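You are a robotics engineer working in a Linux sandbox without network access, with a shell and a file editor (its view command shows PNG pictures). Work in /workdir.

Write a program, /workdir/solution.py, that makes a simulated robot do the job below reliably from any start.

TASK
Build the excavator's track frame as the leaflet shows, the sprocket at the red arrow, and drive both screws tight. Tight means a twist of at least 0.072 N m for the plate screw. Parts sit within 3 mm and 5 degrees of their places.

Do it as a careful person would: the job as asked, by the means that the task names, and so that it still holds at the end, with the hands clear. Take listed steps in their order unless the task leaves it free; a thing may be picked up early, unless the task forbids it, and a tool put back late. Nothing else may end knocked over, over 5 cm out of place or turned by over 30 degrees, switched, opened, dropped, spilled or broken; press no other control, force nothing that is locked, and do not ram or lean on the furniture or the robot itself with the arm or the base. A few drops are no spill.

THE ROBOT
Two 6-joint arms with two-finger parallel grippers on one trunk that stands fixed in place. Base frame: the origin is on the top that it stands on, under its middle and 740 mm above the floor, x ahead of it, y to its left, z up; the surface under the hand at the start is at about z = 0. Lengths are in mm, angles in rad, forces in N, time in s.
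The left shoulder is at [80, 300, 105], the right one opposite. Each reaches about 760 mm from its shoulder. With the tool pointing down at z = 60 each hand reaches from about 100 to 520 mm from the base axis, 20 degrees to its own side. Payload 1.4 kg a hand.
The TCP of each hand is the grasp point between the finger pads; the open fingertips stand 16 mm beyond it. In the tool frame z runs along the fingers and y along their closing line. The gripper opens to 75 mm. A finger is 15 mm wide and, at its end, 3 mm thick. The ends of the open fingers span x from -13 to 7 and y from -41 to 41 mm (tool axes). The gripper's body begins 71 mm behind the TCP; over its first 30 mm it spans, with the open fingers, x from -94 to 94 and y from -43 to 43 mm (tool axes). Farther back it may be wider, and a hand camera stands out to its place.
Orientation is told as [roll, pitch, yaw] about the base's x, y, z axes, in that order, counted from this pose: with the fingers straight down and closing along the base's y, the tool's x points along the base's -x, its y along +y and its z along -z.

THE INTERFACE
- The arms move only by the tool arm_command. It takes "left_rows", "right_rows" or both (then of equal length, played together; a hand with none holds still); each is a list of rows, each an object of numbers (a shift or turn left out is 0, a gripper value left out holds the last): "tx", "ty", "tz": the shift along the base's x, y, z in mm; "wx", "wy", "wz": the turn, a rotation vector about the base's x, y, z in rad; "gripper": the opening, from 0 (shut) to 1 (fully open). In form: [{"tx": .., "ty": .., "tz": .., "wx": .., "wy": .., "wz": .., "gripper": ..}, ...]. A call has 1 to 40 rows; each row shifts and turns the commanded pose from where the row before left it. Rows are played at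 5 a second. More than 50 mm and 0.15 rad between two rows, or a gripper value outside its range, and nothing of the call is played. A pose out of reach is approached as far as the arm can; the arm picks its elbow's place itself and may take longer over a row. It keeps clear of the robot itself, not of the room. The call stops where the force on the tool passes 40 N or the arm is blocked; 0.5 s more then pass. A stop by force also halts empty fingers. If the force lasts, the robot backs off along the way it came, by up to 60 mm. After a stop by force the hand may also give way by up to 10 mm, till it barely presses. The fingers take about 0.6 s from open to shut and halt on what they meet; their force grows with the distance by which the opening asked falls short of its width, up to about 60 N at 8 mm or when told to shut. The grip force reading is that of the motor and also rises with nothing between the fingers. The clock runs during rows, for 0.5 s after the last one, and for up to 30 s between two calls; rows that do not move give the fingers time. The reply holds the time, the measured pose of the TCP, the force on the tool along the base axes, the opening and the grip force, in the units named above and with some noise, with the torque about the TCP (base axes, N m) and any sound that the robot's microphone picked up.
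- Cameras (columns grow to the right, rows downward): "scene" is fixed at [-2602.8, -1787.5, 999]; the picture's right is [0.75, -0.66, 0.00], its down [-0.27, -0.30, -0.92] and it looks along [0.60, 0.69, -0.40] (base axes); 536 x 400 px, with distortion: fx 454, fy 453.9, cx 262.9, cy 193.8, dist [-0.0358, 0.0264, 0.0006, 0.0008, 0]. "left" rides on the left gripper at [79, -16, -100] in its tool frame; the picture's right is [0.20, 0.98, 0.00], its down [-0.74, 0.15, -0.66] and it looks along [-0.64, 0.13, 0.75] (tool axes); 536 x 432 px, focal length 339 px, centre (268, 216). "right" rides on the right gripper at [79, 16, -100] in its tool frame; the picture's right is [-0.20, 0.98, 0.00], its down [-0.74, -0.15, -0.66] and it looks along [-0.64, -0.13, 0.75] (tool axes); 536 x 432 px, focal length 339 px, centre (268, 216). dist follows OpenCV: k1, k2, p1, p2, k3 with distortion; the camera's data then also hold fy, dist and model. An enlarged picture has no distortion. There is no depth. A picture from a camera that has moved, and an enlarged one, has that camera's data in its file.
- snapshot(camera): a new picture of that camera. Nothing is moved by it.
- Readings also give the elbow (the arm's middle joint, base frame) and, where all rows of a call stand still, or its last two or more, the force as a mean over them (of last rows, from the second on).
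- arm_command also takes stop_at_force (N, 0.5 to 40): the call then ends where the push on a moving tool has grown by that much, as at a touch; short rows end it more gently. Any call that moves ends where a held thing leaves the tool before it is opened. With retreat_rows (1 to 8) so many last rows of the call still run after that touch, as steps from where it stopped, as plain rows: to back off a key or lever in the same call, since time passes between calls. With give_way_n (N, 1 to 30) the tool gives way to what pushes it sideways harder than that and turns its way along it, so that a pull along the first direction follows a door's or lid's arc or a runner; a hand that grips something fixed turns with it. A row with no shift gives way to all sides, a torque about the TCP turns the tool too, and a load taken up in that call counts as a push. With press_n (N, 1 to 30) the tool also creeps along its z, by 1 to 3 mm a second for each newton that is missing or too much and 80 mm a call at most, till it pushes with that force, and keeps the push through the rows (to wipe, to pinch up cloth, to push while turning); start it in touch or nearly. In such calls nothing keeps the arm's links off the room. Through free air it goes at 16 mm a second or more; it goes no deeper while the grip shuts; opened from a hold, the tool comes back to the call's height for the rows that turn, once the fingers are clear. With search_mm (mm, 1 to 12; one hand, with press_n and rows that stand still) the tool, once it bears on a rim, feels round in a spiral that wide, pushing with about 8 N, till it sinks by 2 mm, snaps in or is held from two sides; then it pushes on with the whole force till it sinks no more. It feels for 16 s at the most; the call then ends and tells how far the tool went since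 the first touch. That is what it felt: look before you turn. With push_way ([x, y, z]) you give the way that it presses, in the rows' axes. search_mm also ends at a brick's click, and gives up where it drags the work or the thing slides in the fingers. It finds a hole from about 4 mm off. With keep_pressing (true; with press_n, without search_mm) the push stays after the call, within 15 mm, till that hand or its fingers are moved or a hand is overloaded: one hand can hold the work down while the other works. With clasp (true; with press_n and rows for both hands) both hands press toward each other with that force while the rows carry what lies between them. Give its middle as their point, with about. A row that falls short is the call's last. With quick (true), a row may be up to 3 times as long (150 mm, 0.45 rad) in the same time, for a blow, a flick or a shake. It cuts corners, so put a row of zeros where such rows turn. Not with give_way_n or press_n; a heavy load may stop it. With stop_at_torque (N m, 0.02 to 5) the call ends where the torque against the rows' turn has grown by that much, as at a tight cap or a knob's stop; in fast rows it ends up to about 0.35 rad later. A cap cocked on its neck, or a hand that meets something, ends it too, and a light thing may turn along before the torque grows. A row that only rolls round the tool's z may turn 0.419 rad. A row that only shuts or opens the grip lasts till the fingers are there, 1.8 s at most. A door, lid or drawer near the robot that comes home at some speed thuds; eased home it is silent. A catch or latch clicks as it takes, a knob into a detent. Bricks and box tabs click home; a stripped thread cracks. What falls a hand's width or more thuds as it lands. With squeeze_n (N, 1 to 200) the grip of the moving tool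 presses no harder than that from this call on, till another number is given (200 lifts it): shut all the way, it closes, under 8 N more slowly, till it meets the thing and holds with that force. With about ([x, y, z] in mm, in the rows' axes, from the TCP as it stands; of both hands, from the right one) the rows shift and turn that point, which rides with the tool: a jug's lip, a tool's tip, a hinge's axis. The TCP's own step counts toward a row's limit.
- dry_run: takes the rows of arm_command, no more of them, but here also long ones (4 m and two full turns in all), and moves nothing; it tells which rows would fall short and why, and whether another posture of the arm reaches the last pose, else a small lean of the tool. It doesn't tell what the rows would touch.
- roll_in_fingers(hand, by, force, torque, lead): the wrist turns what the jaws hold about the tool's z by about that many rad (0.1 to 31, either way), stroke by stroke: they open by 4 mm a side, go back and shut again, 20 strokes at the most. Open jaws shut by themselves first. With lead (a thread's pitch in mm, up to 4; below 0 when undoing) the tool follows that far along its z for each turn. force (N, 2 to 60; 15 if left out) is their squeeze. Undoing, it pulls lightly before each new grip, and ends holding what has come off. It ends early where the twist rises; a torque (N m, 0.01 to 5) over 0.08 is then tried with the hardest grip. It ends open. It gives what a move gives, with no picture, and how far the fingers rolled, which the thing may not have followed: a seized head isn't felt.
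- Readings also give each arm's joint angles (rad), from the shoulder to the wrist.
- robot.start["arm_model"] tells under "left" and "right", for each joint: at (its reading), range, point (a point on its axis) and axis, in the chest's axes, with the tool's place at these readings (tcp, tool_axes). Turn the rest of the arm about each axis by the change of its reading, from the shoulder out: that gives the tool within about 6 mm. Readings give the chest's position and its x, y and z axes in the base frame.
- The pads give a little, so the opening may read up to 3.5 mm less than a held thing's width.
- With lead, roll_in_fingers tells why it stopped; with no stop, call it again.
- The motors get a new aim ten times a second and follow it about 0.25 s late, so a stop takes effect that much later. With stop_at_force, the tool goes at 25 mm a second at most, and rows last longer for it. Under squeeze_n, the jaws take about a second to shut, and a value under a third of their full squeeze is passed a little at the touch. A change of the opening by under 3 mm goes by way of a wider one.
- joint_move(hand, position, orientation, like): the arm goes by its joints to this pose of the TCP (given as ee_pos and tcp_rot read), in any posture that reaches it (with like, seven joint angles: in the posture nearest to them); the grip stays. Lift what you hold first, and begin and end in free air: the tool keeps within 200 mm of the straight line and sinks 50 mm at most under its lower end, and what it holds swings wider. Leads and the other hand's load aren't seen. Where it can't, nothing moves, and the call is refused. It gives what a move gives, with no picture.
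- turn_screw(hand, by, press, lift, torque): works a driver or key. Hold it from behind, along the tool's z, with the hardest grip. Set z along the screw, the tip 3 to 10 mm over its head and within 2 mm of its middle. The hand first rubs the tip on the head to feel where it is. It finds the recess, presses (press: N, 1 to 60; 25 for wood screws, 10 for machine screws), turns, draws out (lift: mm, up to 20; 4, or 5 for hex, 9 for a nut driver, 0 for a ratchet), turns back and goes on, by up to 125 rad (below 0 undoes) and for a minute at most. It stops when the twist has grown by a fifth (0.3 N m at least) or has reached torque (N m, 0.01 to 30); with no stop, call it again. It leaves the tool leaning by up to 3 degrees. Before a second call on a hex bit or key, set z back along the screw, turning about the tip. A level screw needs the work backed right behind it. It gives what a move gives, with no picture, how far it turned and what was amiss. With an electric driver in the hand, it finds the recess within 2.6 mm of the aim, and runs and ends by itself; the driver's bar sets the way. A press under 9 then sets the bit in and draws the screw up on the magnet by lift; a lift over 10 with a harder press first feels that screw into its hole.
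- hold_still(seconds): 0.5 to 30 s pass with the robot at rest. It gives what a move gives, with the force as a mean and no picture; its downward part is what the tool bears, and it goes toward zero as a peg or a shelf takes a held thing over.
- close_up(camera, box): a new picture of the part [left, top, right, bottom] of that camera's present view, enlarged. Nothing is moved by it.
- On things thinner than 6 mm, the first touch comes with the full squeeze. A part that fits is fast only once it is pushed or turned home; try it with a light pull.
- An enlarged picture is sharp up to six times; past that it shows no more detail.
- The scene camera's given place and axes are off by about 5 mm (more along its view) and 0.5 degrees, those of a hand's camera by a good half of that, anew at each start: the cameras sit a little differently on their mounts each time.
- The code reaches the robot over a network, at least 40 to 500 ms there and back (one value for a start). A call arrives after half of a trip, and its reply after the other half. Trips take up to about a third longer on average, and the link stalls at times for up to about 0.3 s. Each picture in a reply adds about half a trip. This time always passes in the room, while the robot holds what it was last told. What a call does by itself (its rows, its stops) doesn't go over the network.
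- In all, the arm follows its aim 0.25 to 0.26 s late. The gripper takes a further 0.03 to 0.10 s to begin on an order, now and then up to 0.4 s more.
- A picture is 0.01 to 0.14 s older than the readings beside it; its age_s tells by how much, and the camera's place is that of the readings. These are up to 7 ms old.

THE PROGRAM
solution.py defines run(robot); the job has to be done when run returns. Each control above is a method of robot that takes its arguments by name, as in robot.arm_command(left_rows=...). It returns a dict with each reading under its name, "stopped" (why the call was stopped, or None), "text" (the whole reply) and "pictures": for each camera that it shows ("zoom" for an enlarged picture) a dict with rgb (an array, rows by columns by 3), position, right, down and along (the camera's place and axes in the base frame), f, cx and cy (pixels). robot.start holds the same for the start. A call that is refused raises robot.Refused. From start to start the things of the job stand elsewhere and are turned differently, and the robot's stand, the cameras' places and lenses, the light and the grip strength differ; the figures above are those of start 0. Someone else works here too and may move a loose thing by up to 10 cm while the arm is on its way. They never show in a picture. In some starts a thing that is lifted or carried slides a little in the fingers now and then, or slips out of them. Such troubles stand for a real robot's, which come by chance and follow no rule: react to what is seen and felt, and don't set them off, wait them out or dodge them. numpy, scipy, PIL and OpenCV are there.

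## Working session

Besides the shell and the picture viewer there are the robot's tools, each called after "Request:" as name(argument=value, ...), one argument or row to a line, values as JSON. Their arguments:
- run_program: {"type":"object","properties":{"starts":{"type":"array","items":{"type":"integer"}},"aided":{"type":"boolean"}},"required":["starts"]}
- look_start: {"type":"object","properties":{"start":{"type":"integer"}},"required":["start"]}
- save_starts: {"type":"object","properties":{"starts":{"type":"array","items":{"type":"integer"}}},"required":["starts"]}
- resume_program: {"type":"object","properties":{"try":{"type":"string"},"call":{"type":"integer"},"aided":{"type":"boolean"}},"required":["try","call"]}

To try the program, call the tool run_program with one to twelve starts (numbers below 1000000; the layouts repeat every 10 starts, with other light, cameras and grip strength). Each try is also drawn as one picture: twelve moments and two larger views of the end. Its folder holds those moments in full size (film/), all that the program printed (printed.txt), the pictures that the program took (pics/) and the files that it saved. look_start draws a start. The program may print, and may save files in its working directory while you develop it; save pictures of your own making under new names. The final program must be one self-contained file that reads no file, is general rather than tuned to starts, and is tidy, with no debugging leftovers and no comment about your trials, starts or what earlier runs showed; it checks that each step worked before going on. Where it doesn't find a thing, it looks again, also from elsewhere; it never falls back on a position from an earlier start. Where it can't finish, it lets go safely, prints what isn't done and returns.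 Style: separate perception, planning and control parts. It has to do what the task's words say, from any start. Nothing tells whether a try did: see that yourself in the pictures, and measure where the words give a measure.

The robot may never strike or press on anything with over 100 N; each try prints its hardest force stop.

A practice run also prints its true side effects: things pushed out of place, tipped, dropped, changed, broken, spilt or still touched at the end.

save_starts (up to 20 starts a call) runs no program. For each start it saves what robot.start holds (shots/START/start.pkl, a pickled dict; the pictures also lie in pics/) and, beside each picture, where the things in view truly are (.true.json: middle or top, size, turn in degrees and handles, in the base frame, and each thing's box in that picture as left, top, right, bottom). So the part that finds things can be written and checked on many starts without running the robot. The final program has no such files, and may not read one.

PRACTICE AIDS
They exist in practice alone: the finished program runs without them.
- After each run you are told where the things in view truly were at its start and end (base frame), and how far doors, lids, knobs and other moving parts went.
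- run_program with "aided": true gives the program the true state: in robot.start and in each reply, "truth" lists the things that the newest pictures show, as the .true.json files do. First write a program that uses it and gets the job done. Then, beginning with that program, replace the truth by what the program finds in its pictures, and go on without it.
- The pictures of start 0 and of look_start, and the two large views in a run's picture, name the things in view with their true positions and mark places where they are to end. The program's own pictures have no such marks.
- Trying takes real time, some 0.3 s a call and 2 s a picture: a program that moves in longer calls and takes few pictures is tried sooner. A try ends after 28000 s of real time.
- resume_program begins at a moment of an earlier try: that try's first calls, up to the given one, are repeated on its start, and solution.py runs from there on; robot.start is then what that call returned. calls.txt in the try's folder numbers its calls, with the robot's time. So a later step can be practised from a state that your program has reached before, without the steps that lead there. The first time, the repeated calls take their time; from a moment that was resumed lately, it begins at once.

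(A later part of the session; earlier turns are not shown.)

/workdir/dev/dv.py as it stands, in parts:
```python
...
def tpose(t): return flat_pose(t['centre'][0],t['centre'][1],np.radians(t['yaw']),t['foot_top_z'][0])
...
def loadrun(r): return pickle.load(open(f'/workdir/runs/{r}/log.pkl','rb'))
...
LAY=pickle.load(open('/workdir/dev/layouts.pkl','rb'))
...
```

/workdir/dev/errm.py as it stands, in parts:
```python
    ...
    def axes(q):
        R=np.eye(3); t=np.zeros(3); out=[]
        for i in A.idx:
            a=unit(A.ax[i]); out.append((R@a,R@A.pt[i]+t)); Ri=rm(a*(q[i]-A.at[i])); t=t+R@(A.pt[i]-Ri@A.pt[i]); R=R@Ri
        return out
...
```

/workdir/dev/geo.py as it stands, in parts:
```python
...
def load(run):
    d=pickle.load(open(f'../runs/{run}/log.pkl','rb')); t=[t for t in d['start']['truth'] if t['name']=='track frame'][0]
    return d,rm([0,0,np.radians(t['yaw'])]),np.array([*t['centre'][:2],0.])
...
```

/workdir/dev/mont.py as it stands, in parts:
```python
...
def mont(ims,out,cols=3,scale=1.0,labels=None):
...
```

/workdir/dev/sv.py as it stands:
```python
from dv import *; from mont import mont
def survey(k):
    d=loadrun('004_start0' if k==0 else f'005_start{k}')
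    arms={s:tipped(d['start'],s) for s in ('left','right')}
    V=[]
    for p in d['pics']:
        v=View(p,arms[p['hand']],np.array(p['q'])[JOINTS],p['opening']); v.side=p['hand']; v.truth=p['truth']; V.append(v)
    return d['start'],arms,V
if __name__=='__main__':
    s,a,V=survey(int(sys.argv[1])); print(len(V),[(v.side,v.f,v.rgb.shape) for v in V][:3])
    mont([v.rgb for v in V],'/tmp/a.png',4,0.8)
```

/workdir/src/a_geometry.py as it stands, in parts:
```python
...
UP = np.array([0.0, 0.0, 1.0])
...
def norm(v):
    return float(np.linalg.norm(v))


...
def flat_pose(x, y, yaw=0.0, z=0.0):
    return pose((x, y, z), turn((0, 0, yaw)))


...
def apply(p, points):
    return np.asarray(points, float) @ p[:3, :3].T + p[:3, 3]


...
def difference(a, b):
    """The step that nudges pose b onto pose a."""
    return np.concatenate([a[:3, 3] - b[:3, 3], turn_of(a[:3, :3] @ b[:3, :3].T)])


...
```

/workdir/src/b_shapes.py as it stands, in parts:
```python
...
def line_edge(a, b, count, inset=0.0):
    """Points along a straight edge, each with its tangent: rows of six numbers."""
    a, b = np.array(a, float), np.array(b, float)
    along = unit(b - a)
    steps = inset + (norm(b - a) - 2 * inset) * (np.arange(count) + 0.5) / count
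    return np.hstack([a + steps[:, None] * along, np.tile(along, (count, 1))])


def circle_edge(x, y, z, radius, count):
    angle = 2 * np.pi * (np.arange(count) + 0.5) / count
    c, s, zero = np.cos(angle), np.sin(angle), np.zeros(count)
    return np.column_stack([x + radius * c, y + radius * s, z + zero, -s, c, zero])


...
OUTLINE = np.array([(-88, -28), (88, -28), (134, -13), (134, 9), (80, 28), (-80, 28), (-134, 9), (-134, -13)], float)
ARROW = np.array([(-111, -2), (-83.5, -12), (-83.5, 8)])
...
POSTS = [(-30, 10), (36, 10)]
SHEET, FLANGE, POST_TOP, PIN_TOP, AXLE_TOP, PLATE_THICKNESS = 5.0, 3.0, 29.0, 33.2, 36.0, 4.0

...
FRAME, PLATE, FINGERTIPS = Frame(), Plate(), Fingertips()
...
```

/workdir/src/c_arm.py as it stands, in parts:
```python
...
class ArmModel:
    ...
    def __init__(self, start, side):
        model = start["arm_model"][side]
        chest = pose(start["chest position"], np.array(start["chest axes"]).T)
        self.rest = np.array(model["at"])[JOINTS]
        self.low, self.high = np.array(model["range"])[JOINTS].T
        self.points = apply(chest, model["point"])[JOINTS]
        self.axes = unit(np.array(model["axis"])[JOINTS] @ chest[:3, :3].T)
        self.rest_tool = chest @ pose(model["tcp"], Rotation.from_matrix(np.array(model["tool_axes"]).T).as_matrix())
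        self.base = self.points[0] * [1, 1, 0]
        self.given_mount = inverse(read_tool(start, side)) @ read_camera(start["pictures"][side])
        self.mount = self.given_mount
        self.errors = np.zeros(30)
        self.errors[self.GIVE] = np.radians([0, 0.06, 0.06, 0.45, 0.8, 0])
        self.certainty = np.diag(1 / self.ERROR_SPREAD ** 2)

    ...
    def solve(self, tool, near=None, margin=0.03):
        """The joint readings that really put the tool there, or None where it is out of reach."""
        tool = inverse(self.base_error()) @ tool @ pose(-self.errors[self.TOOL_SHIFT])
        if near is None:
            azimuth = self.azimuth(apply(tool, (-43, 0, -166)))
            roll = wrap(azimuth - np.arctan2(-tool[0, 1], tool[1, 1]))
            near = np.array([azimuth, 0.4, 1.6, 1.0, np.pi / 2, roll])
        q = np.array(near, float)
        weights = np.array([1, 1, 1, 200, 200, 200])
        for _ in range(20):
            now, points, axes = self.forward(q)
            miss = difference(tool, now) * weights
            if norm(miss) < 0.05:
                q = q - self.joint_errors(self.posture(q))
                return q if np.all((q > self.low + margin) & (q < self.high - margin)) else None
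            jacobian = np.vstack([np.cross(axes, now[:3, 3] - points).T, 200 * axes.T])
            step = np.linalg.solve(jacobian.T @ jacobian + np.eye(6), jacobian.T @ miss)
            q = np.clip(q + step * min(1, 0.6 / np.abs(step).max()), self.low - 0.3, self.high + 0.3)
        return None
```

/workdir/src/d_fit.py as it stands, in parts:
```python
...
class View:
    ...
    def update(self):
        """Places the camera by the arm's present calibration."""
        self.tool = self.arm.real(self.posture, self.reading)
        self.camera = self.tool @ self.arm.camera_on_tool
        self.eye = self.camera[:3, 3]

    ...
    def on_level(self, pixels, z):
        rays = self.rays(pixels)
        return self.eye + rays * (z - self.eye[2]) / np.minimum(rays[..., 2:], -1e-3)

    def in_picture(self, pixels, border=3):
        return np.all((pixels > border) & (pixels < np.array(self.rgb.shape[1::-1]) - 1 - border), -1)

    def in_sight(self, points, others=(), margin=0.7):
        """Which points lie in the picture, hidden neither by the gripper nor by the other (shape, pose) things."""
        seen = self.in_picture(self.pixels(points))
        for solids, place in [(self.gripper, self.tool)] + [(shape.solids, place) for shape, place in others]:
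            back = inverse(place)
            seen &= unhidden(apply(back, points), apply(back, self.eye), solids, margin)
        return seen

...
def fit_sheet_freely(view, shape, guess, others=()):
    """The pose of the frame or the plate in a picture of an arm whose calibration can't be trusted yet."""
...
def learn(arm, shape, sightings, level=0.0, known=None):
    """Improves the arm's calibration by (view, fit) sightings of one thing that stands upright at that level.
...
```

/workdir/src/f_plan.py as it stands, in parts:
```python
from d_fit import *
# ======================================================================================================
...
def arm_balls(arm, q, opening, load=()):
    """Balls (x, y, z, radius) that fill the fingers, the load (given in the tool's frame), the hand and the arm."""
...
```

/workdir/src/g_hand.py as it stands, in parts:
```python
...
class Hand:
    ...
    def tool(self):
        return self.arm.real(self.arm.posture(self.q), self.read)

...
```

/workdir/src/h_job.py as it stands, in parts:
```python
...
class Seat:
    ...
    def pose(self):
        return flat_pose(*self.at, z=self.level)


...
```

View /tmp/a.png

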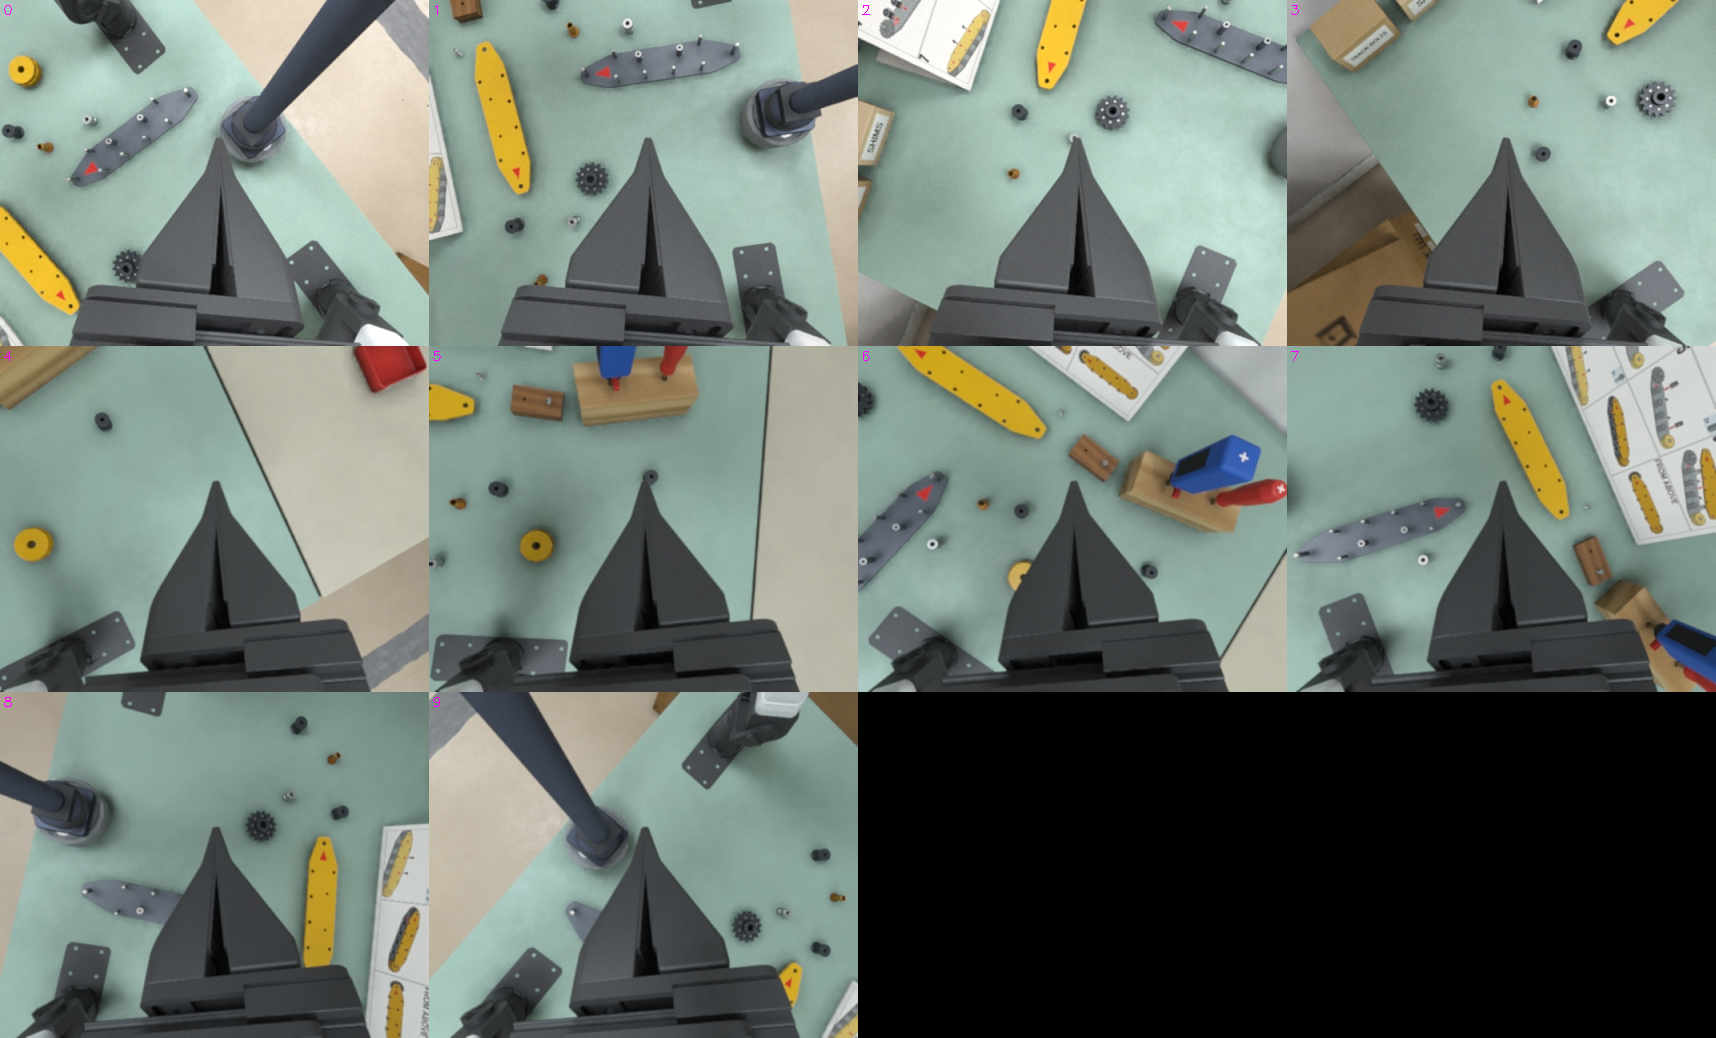

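```bash
cd /workdir/dev; cat > t10.py <<'E'
from sv import *
s,a,V=survey(3)
d=loadrun('005_start3')
for p,v in zip(d['pics'],V): print(v.side,np.array(p['q']),v.eye,v.camera[:3,2],v.tool[:3,3])
for side in a:
    A=a[side]; print(side,A.axes,A.points,A.low,A.high)
    b=arm_balls(A,FOLDED,0); print(b[24:].round())
for k in range(10):
    print(k,[(t['name'][:9],t['centre'][:2],t.get('yaw')) for t in LAY[k] if t['name'] in ('track frame leaflet','tool block','screw block','side plate','plate screw')])
E
python t10.py
```

```text
left [ 1.09 -0.31  0.    1.51  1.48  0.97  1.89] [ 48.31  38.58 462.98] [ 0.09 -0.08 -0.99] [ 56.9   27.23 337.1 ]
left [ 0.61 -0.31  0.    1.52  1.47  0.96  1.91] [177.24  61.17 461.78] [ 0.1  -0.03 -0.99] [188.28  55.27 335.72]
left [ 0.05 -0.29  0.    1.48  1.49  0.97  1.9 ] [287.54 157.01 466.88] [ 0.1   0.03 -0.99] [300.65 158.21 340.88]
left [-0.5  -0.3   0.    1.5   1.48  0.97  1.9 ] [327.67 296.37 464.28] [ 0.07  0.09 -0.99] [338.5  304.6  338.33]
right [-1.6  -0.31  0.    1.52  1.47  0.97  1.9 ] [ 182.1  -529.17  463.34] [-0.05 -0.11 -0.99] [ 179.73 -547.08  334.9 ]
right [-1.04 -0.3   0.    1.49  1.48  0.96  1.9 ] [ 285.57 -432.56  466.85] [ 0.02 -0.11 -0.99] [ 293.24 -447.7   338.26]
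right [-0.51 -0.31  0.    1.51  1.48  0.96  1.9 ] [ 318.64 -295.83  464.2 ] [ 0.07 -0.08 -0.99] [ 332.74 -304.44  335.56]
right [ 0.04 -0.29  0.    1.49  1.49  0.96  1.89] [ 280.89 -161.78  466.29] [ 0.1  -0.04 -0.99] [ 297.78 -162.9   337.7 ]
right [ 0.61 -0.29  0.    1.49  1.49  0.97  1.9 ] [174.12 -63.21 466.56] [ 0.11  0.02 -0.99] [188.61 -55.36 337.91]
right [ 1.1  -0.32  0.    1.52  1.47  0.97  1.9 ] [ 47.19 -41.4  462.97] [ 0.08  0.07 -0.99] [ 56.54 -27.06 334.4 ]
left [[ 0.    0.   -1.  ]
 [ 0.    1.    0.  ]
 [ 0.    1.    0.  ]
 [ 0.    1.    0.  ]
 [ 1.   -0.    0.01]
 [-0.01  0.01  1.  ]] [[ 60.1 300.1  64.2]
 [ 80.1 300.  105.1]
 [190.1 299.5 345.1]
 [441.8 298.5 362.2]
 [481.8 298.3 288.4]
 [442.5 298.3 252.9]] [-2.58 -1.54  0.03 -1.54  0.03 -2.06] [3.02 2.06 3.05 1.54 3.11 2.06]
[[288. 238. 361.  23.]
 [288. 279. 361.  23.]
 [288. 321. 361.  23.]
 [288. 362. 361.  23.]
 [255. 238. 345.  23.]
 [255. 279. 345.  23.]
 [255. 321. 345.  23.]
 [255. 362. 345.  23.]
 [294. 300. 379.  28.]
 [262. 300. 392.  44.]
 [241. 300. 434.  40.]
 [203. 300. 359.  24.]
 [160. 286. 330.  26.]
 [160. 314. 330.  26.]
 [ 33. 300. 256.  32.]
 [  2. 300. 357.  40.]
 [ 54. 300. 394.  32.]
 [105. 300. 430.  32.]
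 [157. 300. 466.  32.]
 [209. 300. 502.  40.]
 [277. 300. 453.  38.]]
right [[ 0.  0.  1.]
 [-0.  1.  0.]
 [-0.  1.  0.]
 [-0.  1.  0.]
 [-1. -0. -0.]
 [ 0.  0. -1.]] [[  60.1 -299.9   64.2]
 [  80.1 -299.8  105.1]
 [ 191.2 -299.3  344.6]
 [ 441.9 -298.2  371.6]
 [ 481.5 -298.1  297.7]
 [ 442.  -298.2  262.3]] [-2.58 -1.54  0.03 -1.54  0.03 -2.06] [3.02 2.06 3.05 1.54 3.11 2.06]
[[ 288. -362.  361.   23.]
 [ 288. -321.  361.   23.]
 [ 288. -279.  361.   23.]
 [ 288. -238.  361.   23.]
 [ 255. -362.  345.   23.]
 [ 255. -321.  345.   23.]
 [ 255. -279.  345.   23.]
 [ 255. -238.  345.   23.]
 [ 294. -300.  379.   28.]
 [ 262. -300.  392.   44.]
 [ 241. -300.  434.   40.]
 [ 203. -300.  359.   24.]
 [ 160. -314.  330.   26.]
 [ 160. -286.  330.   26.]
 [  33. -300.  256.   32.]
 [   2. -300.  357.   40.]
 [  54. -300.  393.   32.]
 [ 105. -300.  430.   32.]
 [ 157. -300.  466.   32.]
 [ 209. -300.  502.   40.]
 [ 277. -300.  453.   38.]]
0 [('side plat', [435.0, -186.0], -93.0), ('plate scr', [510.0, -309.0], 112.0), ('plate scr', [495.0, -361.0], 136.0), ('screw blo', [430.0, -395.0], -90.0), ('track fra', [638.0, -263.0], -92.0), ('tool bloc', [468.0, -571.0], -93.0)]
1 [('side plat', [393.0, -31.0], -55.0), ('plate scr', [545.0, -101.0], -57.0), ('plate scr', [465.0, -228.0], 77.0), ('screw blo', [513.0, -187.0], -45.0), ('tool bloc', [677.0, -268.0], -28.0), ('track fra', [571.0, 96.0], -44.0)]
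2 [('side plat', [355.0, -63.0], -45.0), ('plate scr', [449.0, -193.0], 60.0), ('screw blo', [513.0, -187.0], -45.0), ('tool bloc', [669.0, -292.0], -19.0), ('track fra', [610.0, 49.0], -45.0), ('plate scr', [457.0, -60.0], 166.0)]
3 [('side plat', [443.0, -76.0], -84.0), ('plate scr', [482.0, -324.0], -88.0), ('screw blo', [482.0, -304.0], -88.0), ('tool bloc', [520.0, -461.0], -73.0), ('track fra', [664.0, -97.0], -86.0), ('plate scr', [511.0, -208.0], -107.0)]
4 [('side plat', [445.0, -31.0], -89.0), ('plate scr', [502.0, -187.0], -64.0), ('plate scr', [370.0, -253.0], 21.0), ('screw blo', [430.0, -295.0], -90.0), ('tool bloc', [414.0, -467.0], -109.0), ('track fra', [647.0, -58.0], -88.0)]
5 [('side plat', [265.0, -63.0], -93.0), ('plate scr', [348.0, -279.0], 124.0), ('plate scr', [355.0, -380.0], 179.0), ('track fra', [499.0, -153.0], -96.0), ('screw blo', [280.0, -295.0], -90.0), ('tool bloc', [225.0, -482.0], -65.0)]
6 [('side plat', [409.0, -37.0], -93.0), ('plate scr', [430.0, -268.0], -98.0), ('plate scr', [477.0, -241.0], 90.0), ('screw blo', [428.0, -288.0], -98.0), ('tool bloc', [541.0, -400.0], -108.0), ('track fra', [662.0, -30.0], -88.0)]
7 [('side plat', [427.0, -185.0], -90.0), ('plate scr', [482.0, -304.0], 100.0), ('plate scr', [502.0, -330.0], -45.0), ('screw blo', [430.0, -395.0], -90.0), ('track fra', [668.0, -263.0], -92.0), ('tool bloc', [483.0, -595.0], -112.0)]
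8 [('side plat', [338.0, -10.0], -45.0), ('plate scr', [395.0, -164.0], 152.0), ('plate scr', [472.0, -248.0], 40.0), ('screw blo', [513.0, -187.0], -45.0), ('tool bloc', [682.0, -279.0], -46.0), ('track fra', [510.0, 48.0], -51.0)]
9 [('side plat', [371.0, 8.0], -47.0), ('plate scr', [539.0, -103.0], 75.0), ('screw blo', [513.0, -187.0], -45.0), ('tool bloc', [687.0, -303.0], -15.0), ('track fra', [524.0, 92.0], -43.0), ('plate scr', [617.0, -168.0], -123.0)]
```

```bash
cd /workdir/src; python - <<'E'
s=open('c_arm.py').read()
s=s.replace("""            near = np.array([azimuth, 0.4, 1.6, 1.0, np.pi / 2, roll])
""","""            near = np.array([self.sense * azimuth, 0.4, 1.6, 1.0, np.pi / 2, self.sense * roll])
""")
s=s.replace("""        self.base = self.points[0] * [1, 1, 0]
""","""        self.base = self.points[0] * [1, 1, 0]
        self.sense = np.sign(self.axes[0, 2])
""")
open('c_arm.py','w').write(s)
E
cat > e_scene.py <<'E'
from d_fit import *
# ======================================================================================================
# Perception: what stands on the table
# ======================================================================================================

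MAP_CELL = 4.0
MAP = np.dstack([*np.meshgrid(np.arange(-300, 900, MAP_CELL), np.arange(-900, 900, MAP_CELL)), np.zeros((450, 300))])


def disc(diameter):
    size = int(diameter) // 2 * 2 + 1
    return cv2.getStructuringElement(cv2.MORPH_ELLIPSE, (size, size))


def morph(mask, operation, diameter):
    return cv2.morphologyEx(mask.astype(np.uint8), operation, disc(diameter)) > 0


def log_colours(rgb):
    """Per pixel the logarithms of green, of red over green and of blue over green."""
    logs = np.log(cv2.GaussianBlur(rgb.astype(np.float32), (0, 0), 1.0) + 6)
    return np.dstack([logs[..., 1], logs[..., 0] - logs[..., 1], logs[..., 2] - logs[..., 1]])


def sample(view, image, points):
    """The image's values where the view shows these points; zero outside of it."""
    pixels = view.pixels(points).astype(np.float32)
    values = cv2.remap(image.astype(np.float32), pixels.reshape(-1, pixels.shape[-2], 2), None, cv2.INTER_NEAREST)
    return values.reshape(pixels.shape[:-1] + image.shape[2:])


def covered(view, hulls, margin=0):
    """The pixels that these convex sets of points cover, and those up to margin pixels around them."""
    mask = np.zeros(view.rgb.shape[:2], np.uint8)
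    for points in hulls:
        ahead = points[(points - view.eye) @ view.camera[:3, 2] > 20]
        if len(ahead) > 2:
            cv2.fillConvexPoly(mask, cv2.convexHull(view.pixels(ahead).round().astype(np.int32)), 1)
    return morph(mask, cv2.MORPH_DILATE, 2 * margin + 1)


def column_hull(x, y, radius, top):
    return np.vstack([circle_edge(x, y, z, radius, 16)[:, :3] for z in (0, top)])


def behind_gripper(view):
    return covered(view, [apply(view.tool, solid.corners) for solid in view.gripper], view.f / 60)


class TableColour:
    """The green of the table's top as one camera shows it."""

    def __init__(self, views):
        colours = np.vstack([log_colours(view.rgb)[~behind_gripper(view) & (view.rgb.max(2) < 250)][::7] for view in views])
        colours = colours[(colours[:, 1] + colours[:, 2] / 2 < 0) & (colours[:, 0] > np.median(colours[:, 0]) - 0.4)]
        counts, reds, blues = np.histogram2d(colours[:, 1], colours[:, 2], np.arange(-0.8, 0.6, 0.02))
        row, column = np.unravel_index(cv2.GaussianBlur(counts, (0, 0), 1).argmax(), counts.shape)
        self.green = np.median(colours[np.linalg.norm(colours[:, 1:] - (reds[row], blues[column]), axis=1) < 0.05], 0)

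    def relative(self, view):
        return log_colours(view.rgb) - self.green

    def table(self, view):
        light, red, blue = self.relative(view).transpose(2, 0, 1)
        return (np.hypot(red, blue) < 0.09) & (light > -0.7)

    def pale(self, view):
        """Paper, and the floor beyond the table's edge."""
        light, red, blue = self.relative(view).transpose(2, 0, 1)
        return (light > -0.25) & (red - blue < 0.4)


def find_sheets(view, colour):
    """Frame and side plate, found by their red arrows: (shape, fit) for each that the view shows."""
    relative, table, open_view = colour.relative(view), colour.table(view), ~behind_gripper(view)
    red = (relative[..., 1] > 0.75) & (relative[..., 1] + relative[..., 2] > 0.45)
    _, _, stats, centres = cv2.connectedComponentsWithStats(red.astype(np.uint8))
    corners = np.column_stack([OUTLINE, np.zeros(len(OUTLINE))])
    rim = np.vstack([line_edge(a, b, int(norm(b - a) / 6))[:, :3] for a, b in zip(corners, np.roll(corners, -1, 0))])
    inner, outer = rim * (0.92, 0.7, 1), rim * (1.1, 1.4, 1)
    found = []
    for area, centre in zip(stats[1:, cv2.CC_STAT_AREA], centres[1:]):
        area *= (norm(view.on_level(centre, 0) - view.eye) / view.f) ** 2
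        if not 100 < area < 700:
            continue
        around = view.on_level(centre, 0) + circle_edge(0, 0, 0, 16, 12)[:, :3]
        yellow = np.median(sample(view, relative[..., 2], around)) < -0.45
        shape, level, face = (PLATE, REST_LEVEL, PLATE_THICKNESS) if yellow else (FRAME, 0.0, SHEET)
        arrow = view.on_level(centre, level + face) - face * UP
        places = [flat_pose(*arrow[:2], yaw, level) @ pose((*-ARROW.mean(0), 0)) for yaw in np.radians(np.arange(0, 360, 3))]
        votes = np.where(table, 1.0, -1.0) * open_view
        inside, outside = (sample(view, votes, np.array([apply(place, ring) for place in places])).mean(1)
                           for ring in (inner, outer))
        best = np.argmax(outside - inside)
        if outside[best] > 0.15 and inside[best] < -0.4:
            fit = fit_sheet_freely(view, shape, places[best])
            if fit.share > 0.6 and fit.count > 80:
                found.append((shape, fit))
    return found


def bulky(mask, scale):
    """What of a mask (scale: mm a pixel) belongs to things far larger than the loose parts."""
    inner = cv2.distanceTransform(mask.astype(np.uint8), cv2.DIST_L2, 3) * scale > 38
    return mask & (cv2.distanceTransform((~inner).astype(np.uint8), cv2.DIST_L2, 3) * scale < 54)


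class TableMap:
    """Where the table has been seen bare, and where other things stand on it."""

    def __init__(self, views):
        """views: (view, its camera's table colour, hulls that hide the table in it) for each picture."""
        bare, seen, pale = np.zeros((3, *MAP.shape[:2]))
        for view, colour, hulls in views:
            clear = ~behind_gripper(view) & ~covered(view, hulls, 4)
            bare += sample(view, clear & morph(colour.table(view), cv2.MORPH_OPEN, 3), MAP)
            seen += sample(view, clear, MAP)
            pale += sample(view, clear & colour.pale(view), MAP)
        self.bare = morph(bare > 0, cv2.MORPH_CLOSE, 1)
        self.taken = (seen > 0) & ~self.bare
        self.bulky = bulky(~self.bare, MAP_CELL) & self.taken
        self.pale = cv2.blur(pale * self.bulky, (21, 21)) > 0.5 * cv2.blur(seen * self.bulky, (21, 21))

    def at(self, mask, points):
        index = ((np.asarray(points)[..., :2] - MAP[0, 0, :2]) / MAP_CELL).round().astype(int)
        index = np.clip(index, 0, np.array(mask.shape[::-1]) - 1)
        return mask[index[..., 1], index[..., 0]]
E
python - <<'E'
s=open('/workdir/src/b_shapes.py').read()
s=s.replace("SHEET, FLANGE, POST_TOP,","REST_LEVEL = 14.0\nSHEET, FLANGE, POST_TOP,")
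open('/workdir/src/b_shapes.py','w').write(s)
s=open('/workdir/src/f_plan.py').read()
s=s.replace("from d_fit import *","from e_scene import *")
open('/workdir/src/f_plan.py','w').write(s)
E
cd ../dev; cat > t11.py <<'E'
from sv import *
ims=[]
for k in range(10):
    s,a,V=survey(k)
    for side in ('right','left'):
        W=[v for v in V if v.side==side]
        t=time.time(); c=TableColour(W); out=[]
        for i,v in enumerate(W):
            for sh,f in find_sheets(v,c):
                T=tpose([t for t in LAY[k] if t['name']==sh.name][0]); d=difference(f.pose,T)
                out.append(f"{i}{sh.name[0]} {f.share:.2f}/{f.count} d{norm(d[:2]):.0f},{np.degrees(d[5]):.0f}")
        print(k,side,c.green,round(time.time()-t,1),' | '.join(out))
        v=W[2 if side=='right' else 0]; im=v.rgb.copy(); im[c.table(v)]//=3; im[c.pale(v)&~c.table(v)]=(255,200,255); im[behind_gripper(v)]=0; ims.append(im)
mont(ims,'/tmp/a.png',5,0.7)
E
python t11.py
```

```text
0 right [ 5.07 -0.19 -0.07] 1.1 2t 0.99/307 d12,3 | 3t 0.98/185 d6,3
0 left [ 5.19 -0.13 -0.09] 1.1 0t 0.97/339 d30,-4 | 1t 0.99/269 d7,-4 | 1s 0.95/255 d22,-5 | 2t 0.96/192 d20,-5
1 right [ 5.19 -0.07 -0.13] 0.9 2s 0.91/283 d5,-1 | 2t 0.98/346 d6,-1
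1 left [ 5.2  -0.06 -0.14] 0.9 0t 1.00/325 d16,-0 | 1t 0.92/285 d7,-0 | 2t 0.94/155 d9,1
2 right [ 5.19 -0.11 -0.14] 1.1 1t 0.96/171 d5,-1 | 2s 0.94/298 d5,-1 | 2t 0.95/329 d7,-2 | 3t 0.97/208 d8,-1
2 left [ 5.47 -0.08 -0.16] 0.1 
3 right [ 5.11 -0.17 -0.06] 0.7 2t 1.00/235 d18,-2 | 3t 0.98/343 d18,-2
3 left [ 5.27 -0.15 -0.06] 1.1 0t 0.97/341 d13,-1 | 1t 0.97/345 d7,-1 | 2t 0.96/274 d5,-1
4 right [ 5.26 -0.08 -0.13] 0.7 2t 0.98/323 d21,-3 | 3t 0.95/243 d23,-3
4 left [ 5.27 -0.11 -0.12] 1.0 0t 0.99/314 d3,3 | 1t 0.99/342 d3,2 | 2t 0.95/194 d8,2 | 3s 0.88/137 d13,3
5 right [ 5.04 -0.1  -0.15] 1.2 3s 0.97/323 d22,-2 | 3t 0.88/176 d24,-2 | 4t 0.89/253 d26,-1
5 left [ 5.12 -0.08 -0.16] 0.7 0t 0.98/350 d11,-2 | 1t 0.95/336 d14,-2
6 right [ 5.16 -0.12 -0.07] 1.0 1t 1.00/172 d9,-0 | 2t 0.98/316 d6,-0 | 3s 0.92/288 d10,-0
6 left [ 5.1  -0.13 -0.09] 1.0 0t 0.95/335 d23,-3 | 1t 0.93/330 d16,-3 | 2s 0.96/237 d13,-2 | 3s 0.94/195 d10,-2
7 right [ 5.02 -0.12 -0.08] 1.1 1t 0.99/270 d11,1 | 2s 0.97/333 d15,1 | 2t 0.97/270 d12,1
7 left [ 5.15 -0.12 -0.09] 0.6 0t 0.95/327 d43,2 | 1t 0.98/282 d30,1
8 right [ 5.08 -0.1  -0.07] 0.9 1t 0.97/234 d25,2 | 2t 0.98/333 d16,2 | 3s 0.96/330 d11,3
8 left [ 5.25 -0.13 -0.04] 0.9 1t 0.98/342 d5,-1 | 2s 0.96/311 d3,-0 | 3s 0.93/272 d4,-0
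9 right [ 5.05 -0.16 -0.05] 0.4 2t 0.97/306 d14,-0
9 left [ 5.14 -0.12 -0.07] 1.0 0t 0.98/293 d6,-1 | 1t 0.96/313 d11,-2 | 3t 0.68/185 d143,-169
```

View /tmp/a.png

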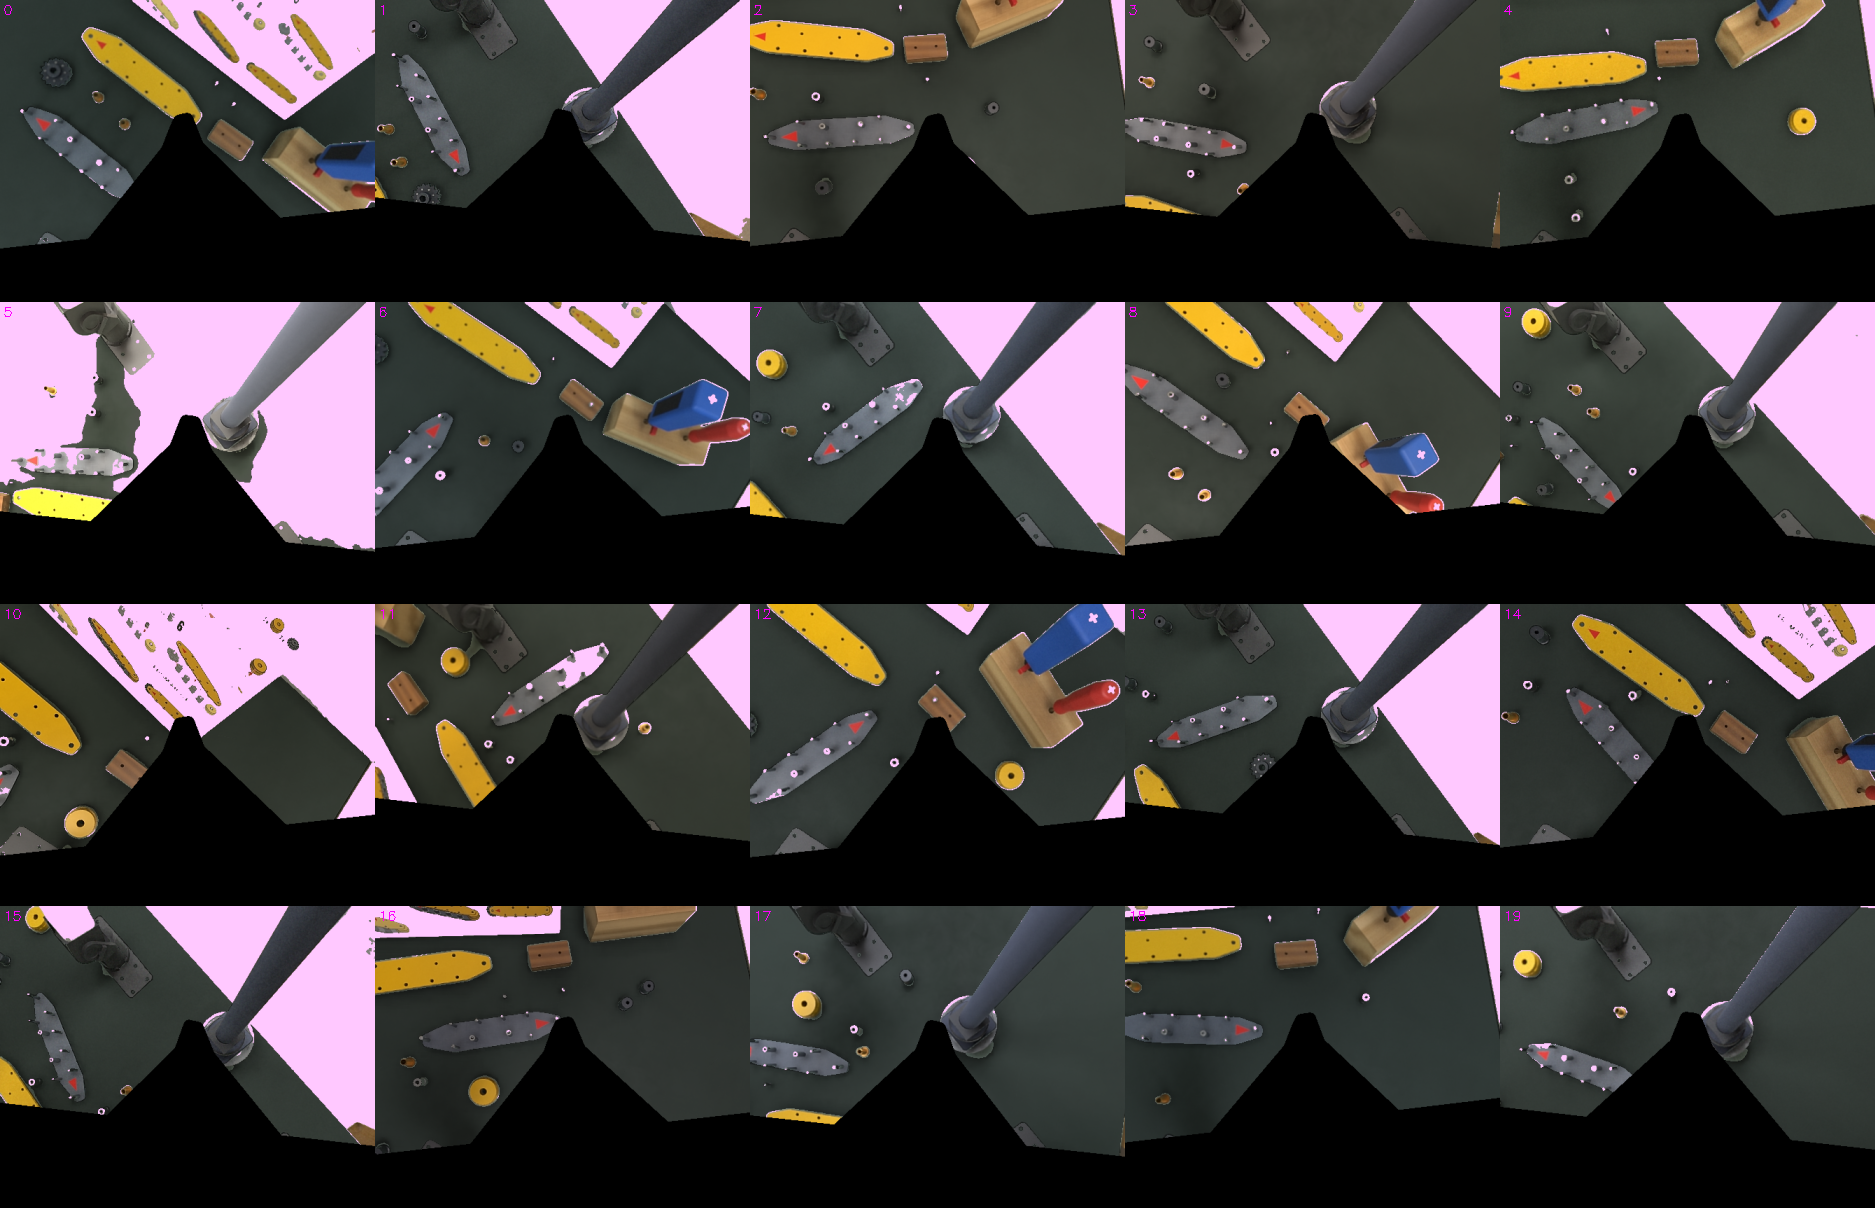

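```bash
cd /workdir/dev; cat > t12.py <<'E'
from sv import *
for k in range(10):
    s,a,V=survey(k)
    for side in ('right','left'):
        W=[v for v in V if v.side==side]; c=TableColour(W); out=[]
        for nm,face in (('side plate',4),('track frame',5)):
            T=tpose([t for t in LAY[k] if t['name']==nm][0]); best=None
            for v in W:
                p=apply(T,(*ARROW.mean(0),face)); u=v.pixels(p)
                if v.in_picture(u,30) and v.in_sight(p[None])[0]:
                    r=c.relative(v); x,y=u.astype(int); w=r[y-28:y+28,x-28:x+28].reshape(-1,3); j=np.argsort(-(w[:,1]-0.0*w[:,2]))[[5,60]]
                    best=(w[j[0]],w[j[1]],w[np.argsort(w[:,2])[200]] if face==4 else '')
            out.append(best)
        print(k,side,out[0],out[1] and out[1][:2])
import glob
for f in sorted(glob.glob('/workdir/shots/*/start.pkl')):
    s=pickle.load(open(f,'rb')); print(f.split('/')[-2],[np.percentile(s['pictures'][h]['rgb'][100:300,200:340,1],60) for h in ('left','right')],end=' ')
E
python t12.py | sed 's/array//g'
```

```text
0 right (([-0.97,  1.24, -0.4 ], dtype=float32), ([-0.36,  0.69, -0.85], dtype=float32), ([-0.06,  0.39, -1.24], dtype=float32)) (([-1.  ,  1.32, -0.  ], dtype=float32), ([-0.93,  1.19,  0.04], dtype=float32))
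0 left (([-1.08,  1.42, -0.12], dtype=float32), ([-0.55,  0.87, -0.8 ], dtype=float32), ([ 0.02,  0.38, -1.23], dtype=float32)) (([-1.06,  1.32,  0.01], dtype=float32), ([-1.01,  1.2 ,  0.05], dtype=float32))
1 right (([-1.08,  1.31, -0.22], dtype=float32), ([-0.43,  0.7 , -0.78], dtype=float32), ([-0.05,  0.38, -1.23], dtype=float32)) (([-1.08,  1.27,  0.  ], dtype=float32), ([-1.02,  1.17,  0.03], dtype=float32))
1 left (([-0.63,  0.94,  0.02], dtype=float32), ([-0.26,  0.56, -0.15], dtype=float32), ([ 0.17,  0.16, -0.28], dtype=float32)) (([-1.  ,  1.17,  0.02], dtype=float32), ([-0.95,  1.07,  0.04], dtype=float32))
2 right (([-0.92,  1.29, -0.25], dtype=float32), ([-0.32,  0.73, -0.8 ], dtype=float32), ([ 0.05,  0.38, -1.38], dtype=float32)) (([-0.94,  1.23,  0.03], dtype=float32), ([-0.82,  1.04,  0.05], dtype=float32))
2 left (([-0.46,  0.63,  0.03], dtype=float32), ([-0.26,  0.36, -0.15], dtype=float32), ([ 0.09,  0.08, -0.26], dtype=float32)) (([-0.62,  0.8 ,  0.03], dtype=float32), ([-0.53,  0.66,  0.08], dtype=float32))
3 right (([-0.94,  1.22, -0.49], dtype=float32), ([-0.28,  0.62, -0.99], dtype=float32), ([-0.02,  0.38, -1.34], dtype=float32)) (([-0.99,  1.29,  0.02], dtype=float32), ([-0.87,  1.12,  0.07], dtype=float32))
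3 left (([-0.83,  1.23, -0.18], dtype=float32), ([-0.31,  0.72, -0.68], dtype=float32), ([ 0.08,  0.36, -1.2 ], dtype=float32)) (([-1.11,  1.32,  0.01], dtype=float32), ([-0.99,  1.14,  0.06], dtype=float32))
4 right (([-0.97,  1.29, -0.44], dtype=float32), ([-0.26,  0.59, -1.12], dtype=float32), ([-0.07,  0.43, -1.23], dtype=float32)) (([-0.86,  0.96,  0.07], dtype=float32), ([-0.93,  0.36,  0.08], dtype=float32))
4 left (([-0.86,  1.22, -0.08], dtype=float32), ([-0.48,  0.81, -0.55], dtype=float32), ([ 0.1 ,  0.31, -1.01], dtype=float32)) (([-0.85,  1.19,  0.01], dtype=float32), ([-0.79,  1.08,  0.04], dtype=float32))
5 right (([-1.16,  1.45, -0.23], dtype=float32), ([-0.4 ,  0.73, -0.89], dtype=float32), ([-0.05,  0.39, -1.36], dtype=float32)) (([-0.85,  1.24,  0.03], dtype=float32), ([-0.8 ,  1.17,  0.04], dtype=float32))
5 left (([-0.86,  1.17, -0.07], dtype=float32), ([-0.44,  0.77, -0.38], dtype=float32), ([-0.04,  0.37, -0.92], dtype=float32)) (([-0.91,  1.24,  0.01], dtype=float32), ([-0.85,  1.13,  0.04], dtype=float32))
6 right (([-1.09,  1.37, -0.25], dtype=float32), ([-0.49,  0.78, -0.94], dtype=float32), ([-0.03,  0.38, -1.41], dtype=float32)) (([-0.91,  1.22,  0.03], dtype=float32), ([-0.85,  1.13,  0.05], dtype=float32))
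6 left (([-0.94,  1.29, -0.05], dtype=float32), ([-0.56,  0.89, -0.57], dtype=float32), ([ 0.03,  0.37, -1.18], dtype=float32)) (([-1.15,  1.42, -0.02], dtype=float32), ([-1.05,  1.26,  0.03], dtype=float32))
7 right (([-1.24,  1.43, -0.24], dtype=float32), ([-0.6 ,  0.79, -1.04], dtype=float32), ([-0.14,  0.38, -1.31], dtype=float32)) (([-1.02,  1.35,  0.01], dtype=float32), ([-0.97,  1.24,  0.02], dtype=float32))
7 left (([-0.96,  1.22, -0.51], dtype=float32), ([-0.57,  0.44, -1.05], dtype=float32), ([-0.03,  0.38, -1.28], dtype=float32)) (([-1.12,  1.4 , -0.05], dtype=float32), ([-0.81,  0.9 ,  0.06], dtype=float32))
8 right (([-1.2 ,  1.37, -0.15], dtype=float32), ([-0.6 ,  0.82, -0.71], dtype=float32), ([-0.18,  0.4 , -1.22], dtype=float32)) (([-1.03,  1.3 ,  0.03], dtype=float32), ([-0.94,  1.15,  0.05], dtype=float32))
8 left (([-0.68,  1.04,  0.02], dtype=float32), ([-0.38,  0.74, -0.22], dtype=float32), ([ 0.11,  0.32, -0.52], dtype=float32)) (([-0.79,  1.21,  0.03], dtype=float32), ([-0.67,  1.  ,  0.08], dtype=float32))
9 right (([-1.08,  1.29, -0.29], dtype=float32), ([-0.42,  0.69, -0.81], dtype=float32), ([-0.1 ,  0.39, -1.2 ], dtype=float32)) (([-1.06,  1.37,  0.01], dtype=float32), ([-0.95,  1.21,  0.05], dtype=float32))
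9 left (([-0.62,  1.05,  0.  ], dtype=float32), ([-0.26,  0.7 , -0.27], dtype=float32), ([ 0.22,  0.29, -0.43], dtype=float32)) (([-0.81,  1.16,  0.04], dtype=float32), ([-0.68,  0.94,  0.07], dtype=float32))
0 [np.float64(159.0), np.float64(151.0)] 1 [np.float64(141.0), np.float64(196.0)] 2 [np.float64(255.0), np.float64(194.0)] 3 [np.float64(165.0), np.float64(149.0)] 4 [np.float64(155.0), np.float64(173.0)] 5 [np.float64(127.0), np.float64(197.0)] 6 [np.float64(132.0), np.float64(123.0)] 7 [np.float64(161.0), np.float64(133.0)] 8 [np.float64(129.0), np.float64(190.0)] 9 [np.float64(137.0), np.float64(164.0)] 900 [np.float64(139.0), np.float64(134.0)] 901 [np.float64(151.0), np.float64(180.0)] 902 [np.float64(123.0), np.float64(170.0)] 903 [np.float64(143.0), np.float64(135.0)] 904 [np.float64(152.0), np.float64(161.0)] 905 [np.float64(130.0), np.float64(173.0)] 906 [np.float64(133.0), np.float64(135.0)] 907 [np.float64(153.0), np.float64(155.0)] 908 [np.float64(143.0), np.float64(176.0)] 909 [np.float64(138.0), np.float64(176.0)] 910 [np.float64(149.0), np.float64(148.0)] 911 [np.float64(136.0), np.float64(204.0)] 912 [np.float64(161.0), np.float64(168.0)] 913 [np.float64(160.0), np.float64(149.0)] 914 [np.float64(167.0), np.float64(140.0)] 915 [np.float64(140.0), np.float64(206.0)] 916 [np.float64(132.0), np.float64(103.0)] 917 [np.float64(163.0), np.float64(150.0)] 918 [np.float64(139.0), np.float64(186.0)] 919 [np.float64(153.0), np.float64(182.0)] 
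```

```bash
cd /workdir/src; python - <<'E'
s=open('e_scene.py').read()
s=s.replace("red = (relative[..., 1] > 0.75) & (relative[..., 1] + relative[..., 2] > 0.45)","red = relative[..., 1] > np.where(relative[..., 2] > -0.25, 0.45, 0.7)")
s=s.replace("yellow = np.median(sample(view, relative[..., 2], around)) < -0.45","yellow = np.median(sample(view, relative[..., 1] - relative[..., 2], around)) > 0.22")
s=s.replace("""        return (np.hypot(red, blue) < 0.09) & (light > -0.7)""","""        washed_out = (view.rgb[..., 1] > 250) & (view.rgb[..., 2] > 200) & (self.green[0] > np.log(215))
        return (np.hypot(red, blue) < 0.09) & (light > -0.7) | washed_out""")
open('e_scene.py','w').write(s)
E
cd ../dev; python t11.py
```

```text
0 right [ 5.07 -0.19 -0.07] 1.4 2s 0.96/319 d16,3 | 2t 0.99/307 d12,3 | 3s 0.97/312 d9,3 | 3t 0.98/185 d6,3
0 left [ 5.19 -0.13 -0.09] 1.1 0t 0.97/339 d30,-4 | 1t 0.99/269 d7,-4 | 1s 0.95/255 d22,-5 | 2t 0.96/192 d20,-5
1 right [ 5.19 -0.07 -0.13] 1.5 2s 0.92/284 d5,-1 | 2t 0.98/346 d6,-1 | 3s 0.96/330 d7,-1 | 4s 0.96/317 d9,-1
1 left [ 5.2  -0.06 -0.14] 1.5 0t 1.00/325 d16,-0 | 1t 0.93/286 d7,-0 | 1s 0.97/331 d10,-0 | 2t 0.94/155 d9,1 | 3s 0.91/208 d12,-0
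2 right [ 5.19 -0.11 -0.14] 1.9 1t 0.96/171 d5,-1 | 2s 0.94/298 d5,-1 | 2t 0.95/329 d7,-2 | 3s 0.97/331 d7,-1 | 3t 0.97/207 d8,-1 | 4s 0.97/257 d9,-1
2 left [ 5.47 -0.08 -0.16] 0.7 0t 0.98/341 d17,-1 | 1t 0.93/328 d17,-1
3 right [ 5.11 -0.17 -0.06] 1.7 2s 0.95/290 d13,-1 | 2t 1.00/235 d18,-2 | 3s 0.97/331 d19,-1 | 3t 0.98/343 d18,-2 | 4s 0.95/219 d28,-1
3 left [ 5.27 -0.15 -0.06] 1.5 0t 0.97/341 d13,-1 | 1t 0.97/345 d7,-1 | 1s 0.96/328 d9,-0 | 2t 0.96/274 d5,-1 | 2s 0.92/180 d4,0
4 right [ 5.26 -0.08 -0.13] 1.3 2t 0.98/323 d21,-3 | 3s 0.97/332 d19,-3 | 3t 0.95/244 d23,-3 | 4s 0.96/259 d37,-3
4 left [ 5.27 -0.11 -0.12] 1.5 0t 0.99/314 d3,3 | 1t 0.99/343 d3,2 | 1s 0.97/332 d8,3 | 2t 0.95/194 d8,2 | 2s 0.96/242 d8,2 | 3s 0.88/137 d13,3
5 right [ 5.04 -0.1  -0.15] 1.3 3s 0.97/323 d22,-2 | 3t 0.87/174 d24,-2 | 4t 0.89/254 d26,-1
5 left [ 5.12 -0.08 -0.16] 1.4 0t 0.98/350 d11,-2 | 1t 0.95/336 d14,-2 | 1s 0.96/267 d10,-2 | 2s 0.94/277 d14,-3
6 right [ 5.16 -0.12 -0.07] 1.3 1t 1.00/172 d9,-0 | 2t 0.98/316 d6,-0 | 3s 0.92/288 d10,-0 | 4s 0.94/285 d14,-0
6 left [ 5.1  -0.13 -0.09] 1.3 0t 0.95/335 d23,-3 | 1t 0.93/330 d16,-3 | 1s 0.97/333 d20,-2 | 2s 0.96/237 d13,-2 | 3s 0.94/194 d10,-2
7 right [ 5.02 -0.12 -0.08] 1.4 1t 0.99/270 d11,1 | 2s 0.97/333 d15,1 | 2t 0.97/270 d12,1 | 3s 0.96/301 d21,2
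7 left [ 5.15 -0.12 -0.09] 0.8 0t 0.95/328 d43,2 | 1t 0.98/282 d30,1 | 1s 0.97/334 d32,1
8 right [ 5.08 -0.1  -0.07] 1.3 1t 0.98/235 d25,2 | 2t 0.98/333 d16,2 | 3s 0.96/330 d11,3 | 4s 0.97/332 d4,2
8 left [ 5.25 -0.13 -0.04] 1.0 1t 0.98/342 d5,-1 | 2s 0.96/311 d3,-0 | 3s 0.93/272 d4,-0
9 right [ 5.05 -0.16 -0.05] 1.4 2t 0.97/306 d14,-0 | 3s 0.96/328 d12,-0 | 4s 0.97/332 d12,-0
9 left [ 5.14 -0.12 -0.07] 1.3 0t 0.98/293 d6,-1 | 1t 0.97/314 d11,-2 | 2s 0.95/311 d9,-2 | 3s 0.95/256 d12,-2
```

```bash
cd /workdir/dev; cat > t13.py <<'E'
from sv import *
ims=[]
for k in (3,1):
    s,a,V=survey(k); W=[v for v in V if v.side=='right']; c=TableColour(W)
    S=[(v,f) for v in W for sh,f in find_sheets(v,c) if sh is FRAME]
    learn(a['right'],FRAME,S,0,tpose([t for t in LAY[k] if t['name']=='track frame'][0]))
    G=np.dstack([*np.meshgrid(np.arange(-100,220,1.),np.arange(-460,-140,1.)),np.zeros((320,320))])
    for v in W[:2]:
        v.update(); im=sample(v,v.rgb,G).astype(np.uint8)
        for x in range(0,320,20): im[::20,x]=(255,0,0)
        im[160,160]=(255,255,0); ims.append(im)
mont(ims,'/tmp/a.png',4,1.4)
E
python t13.py
```

```text
(no output)
```

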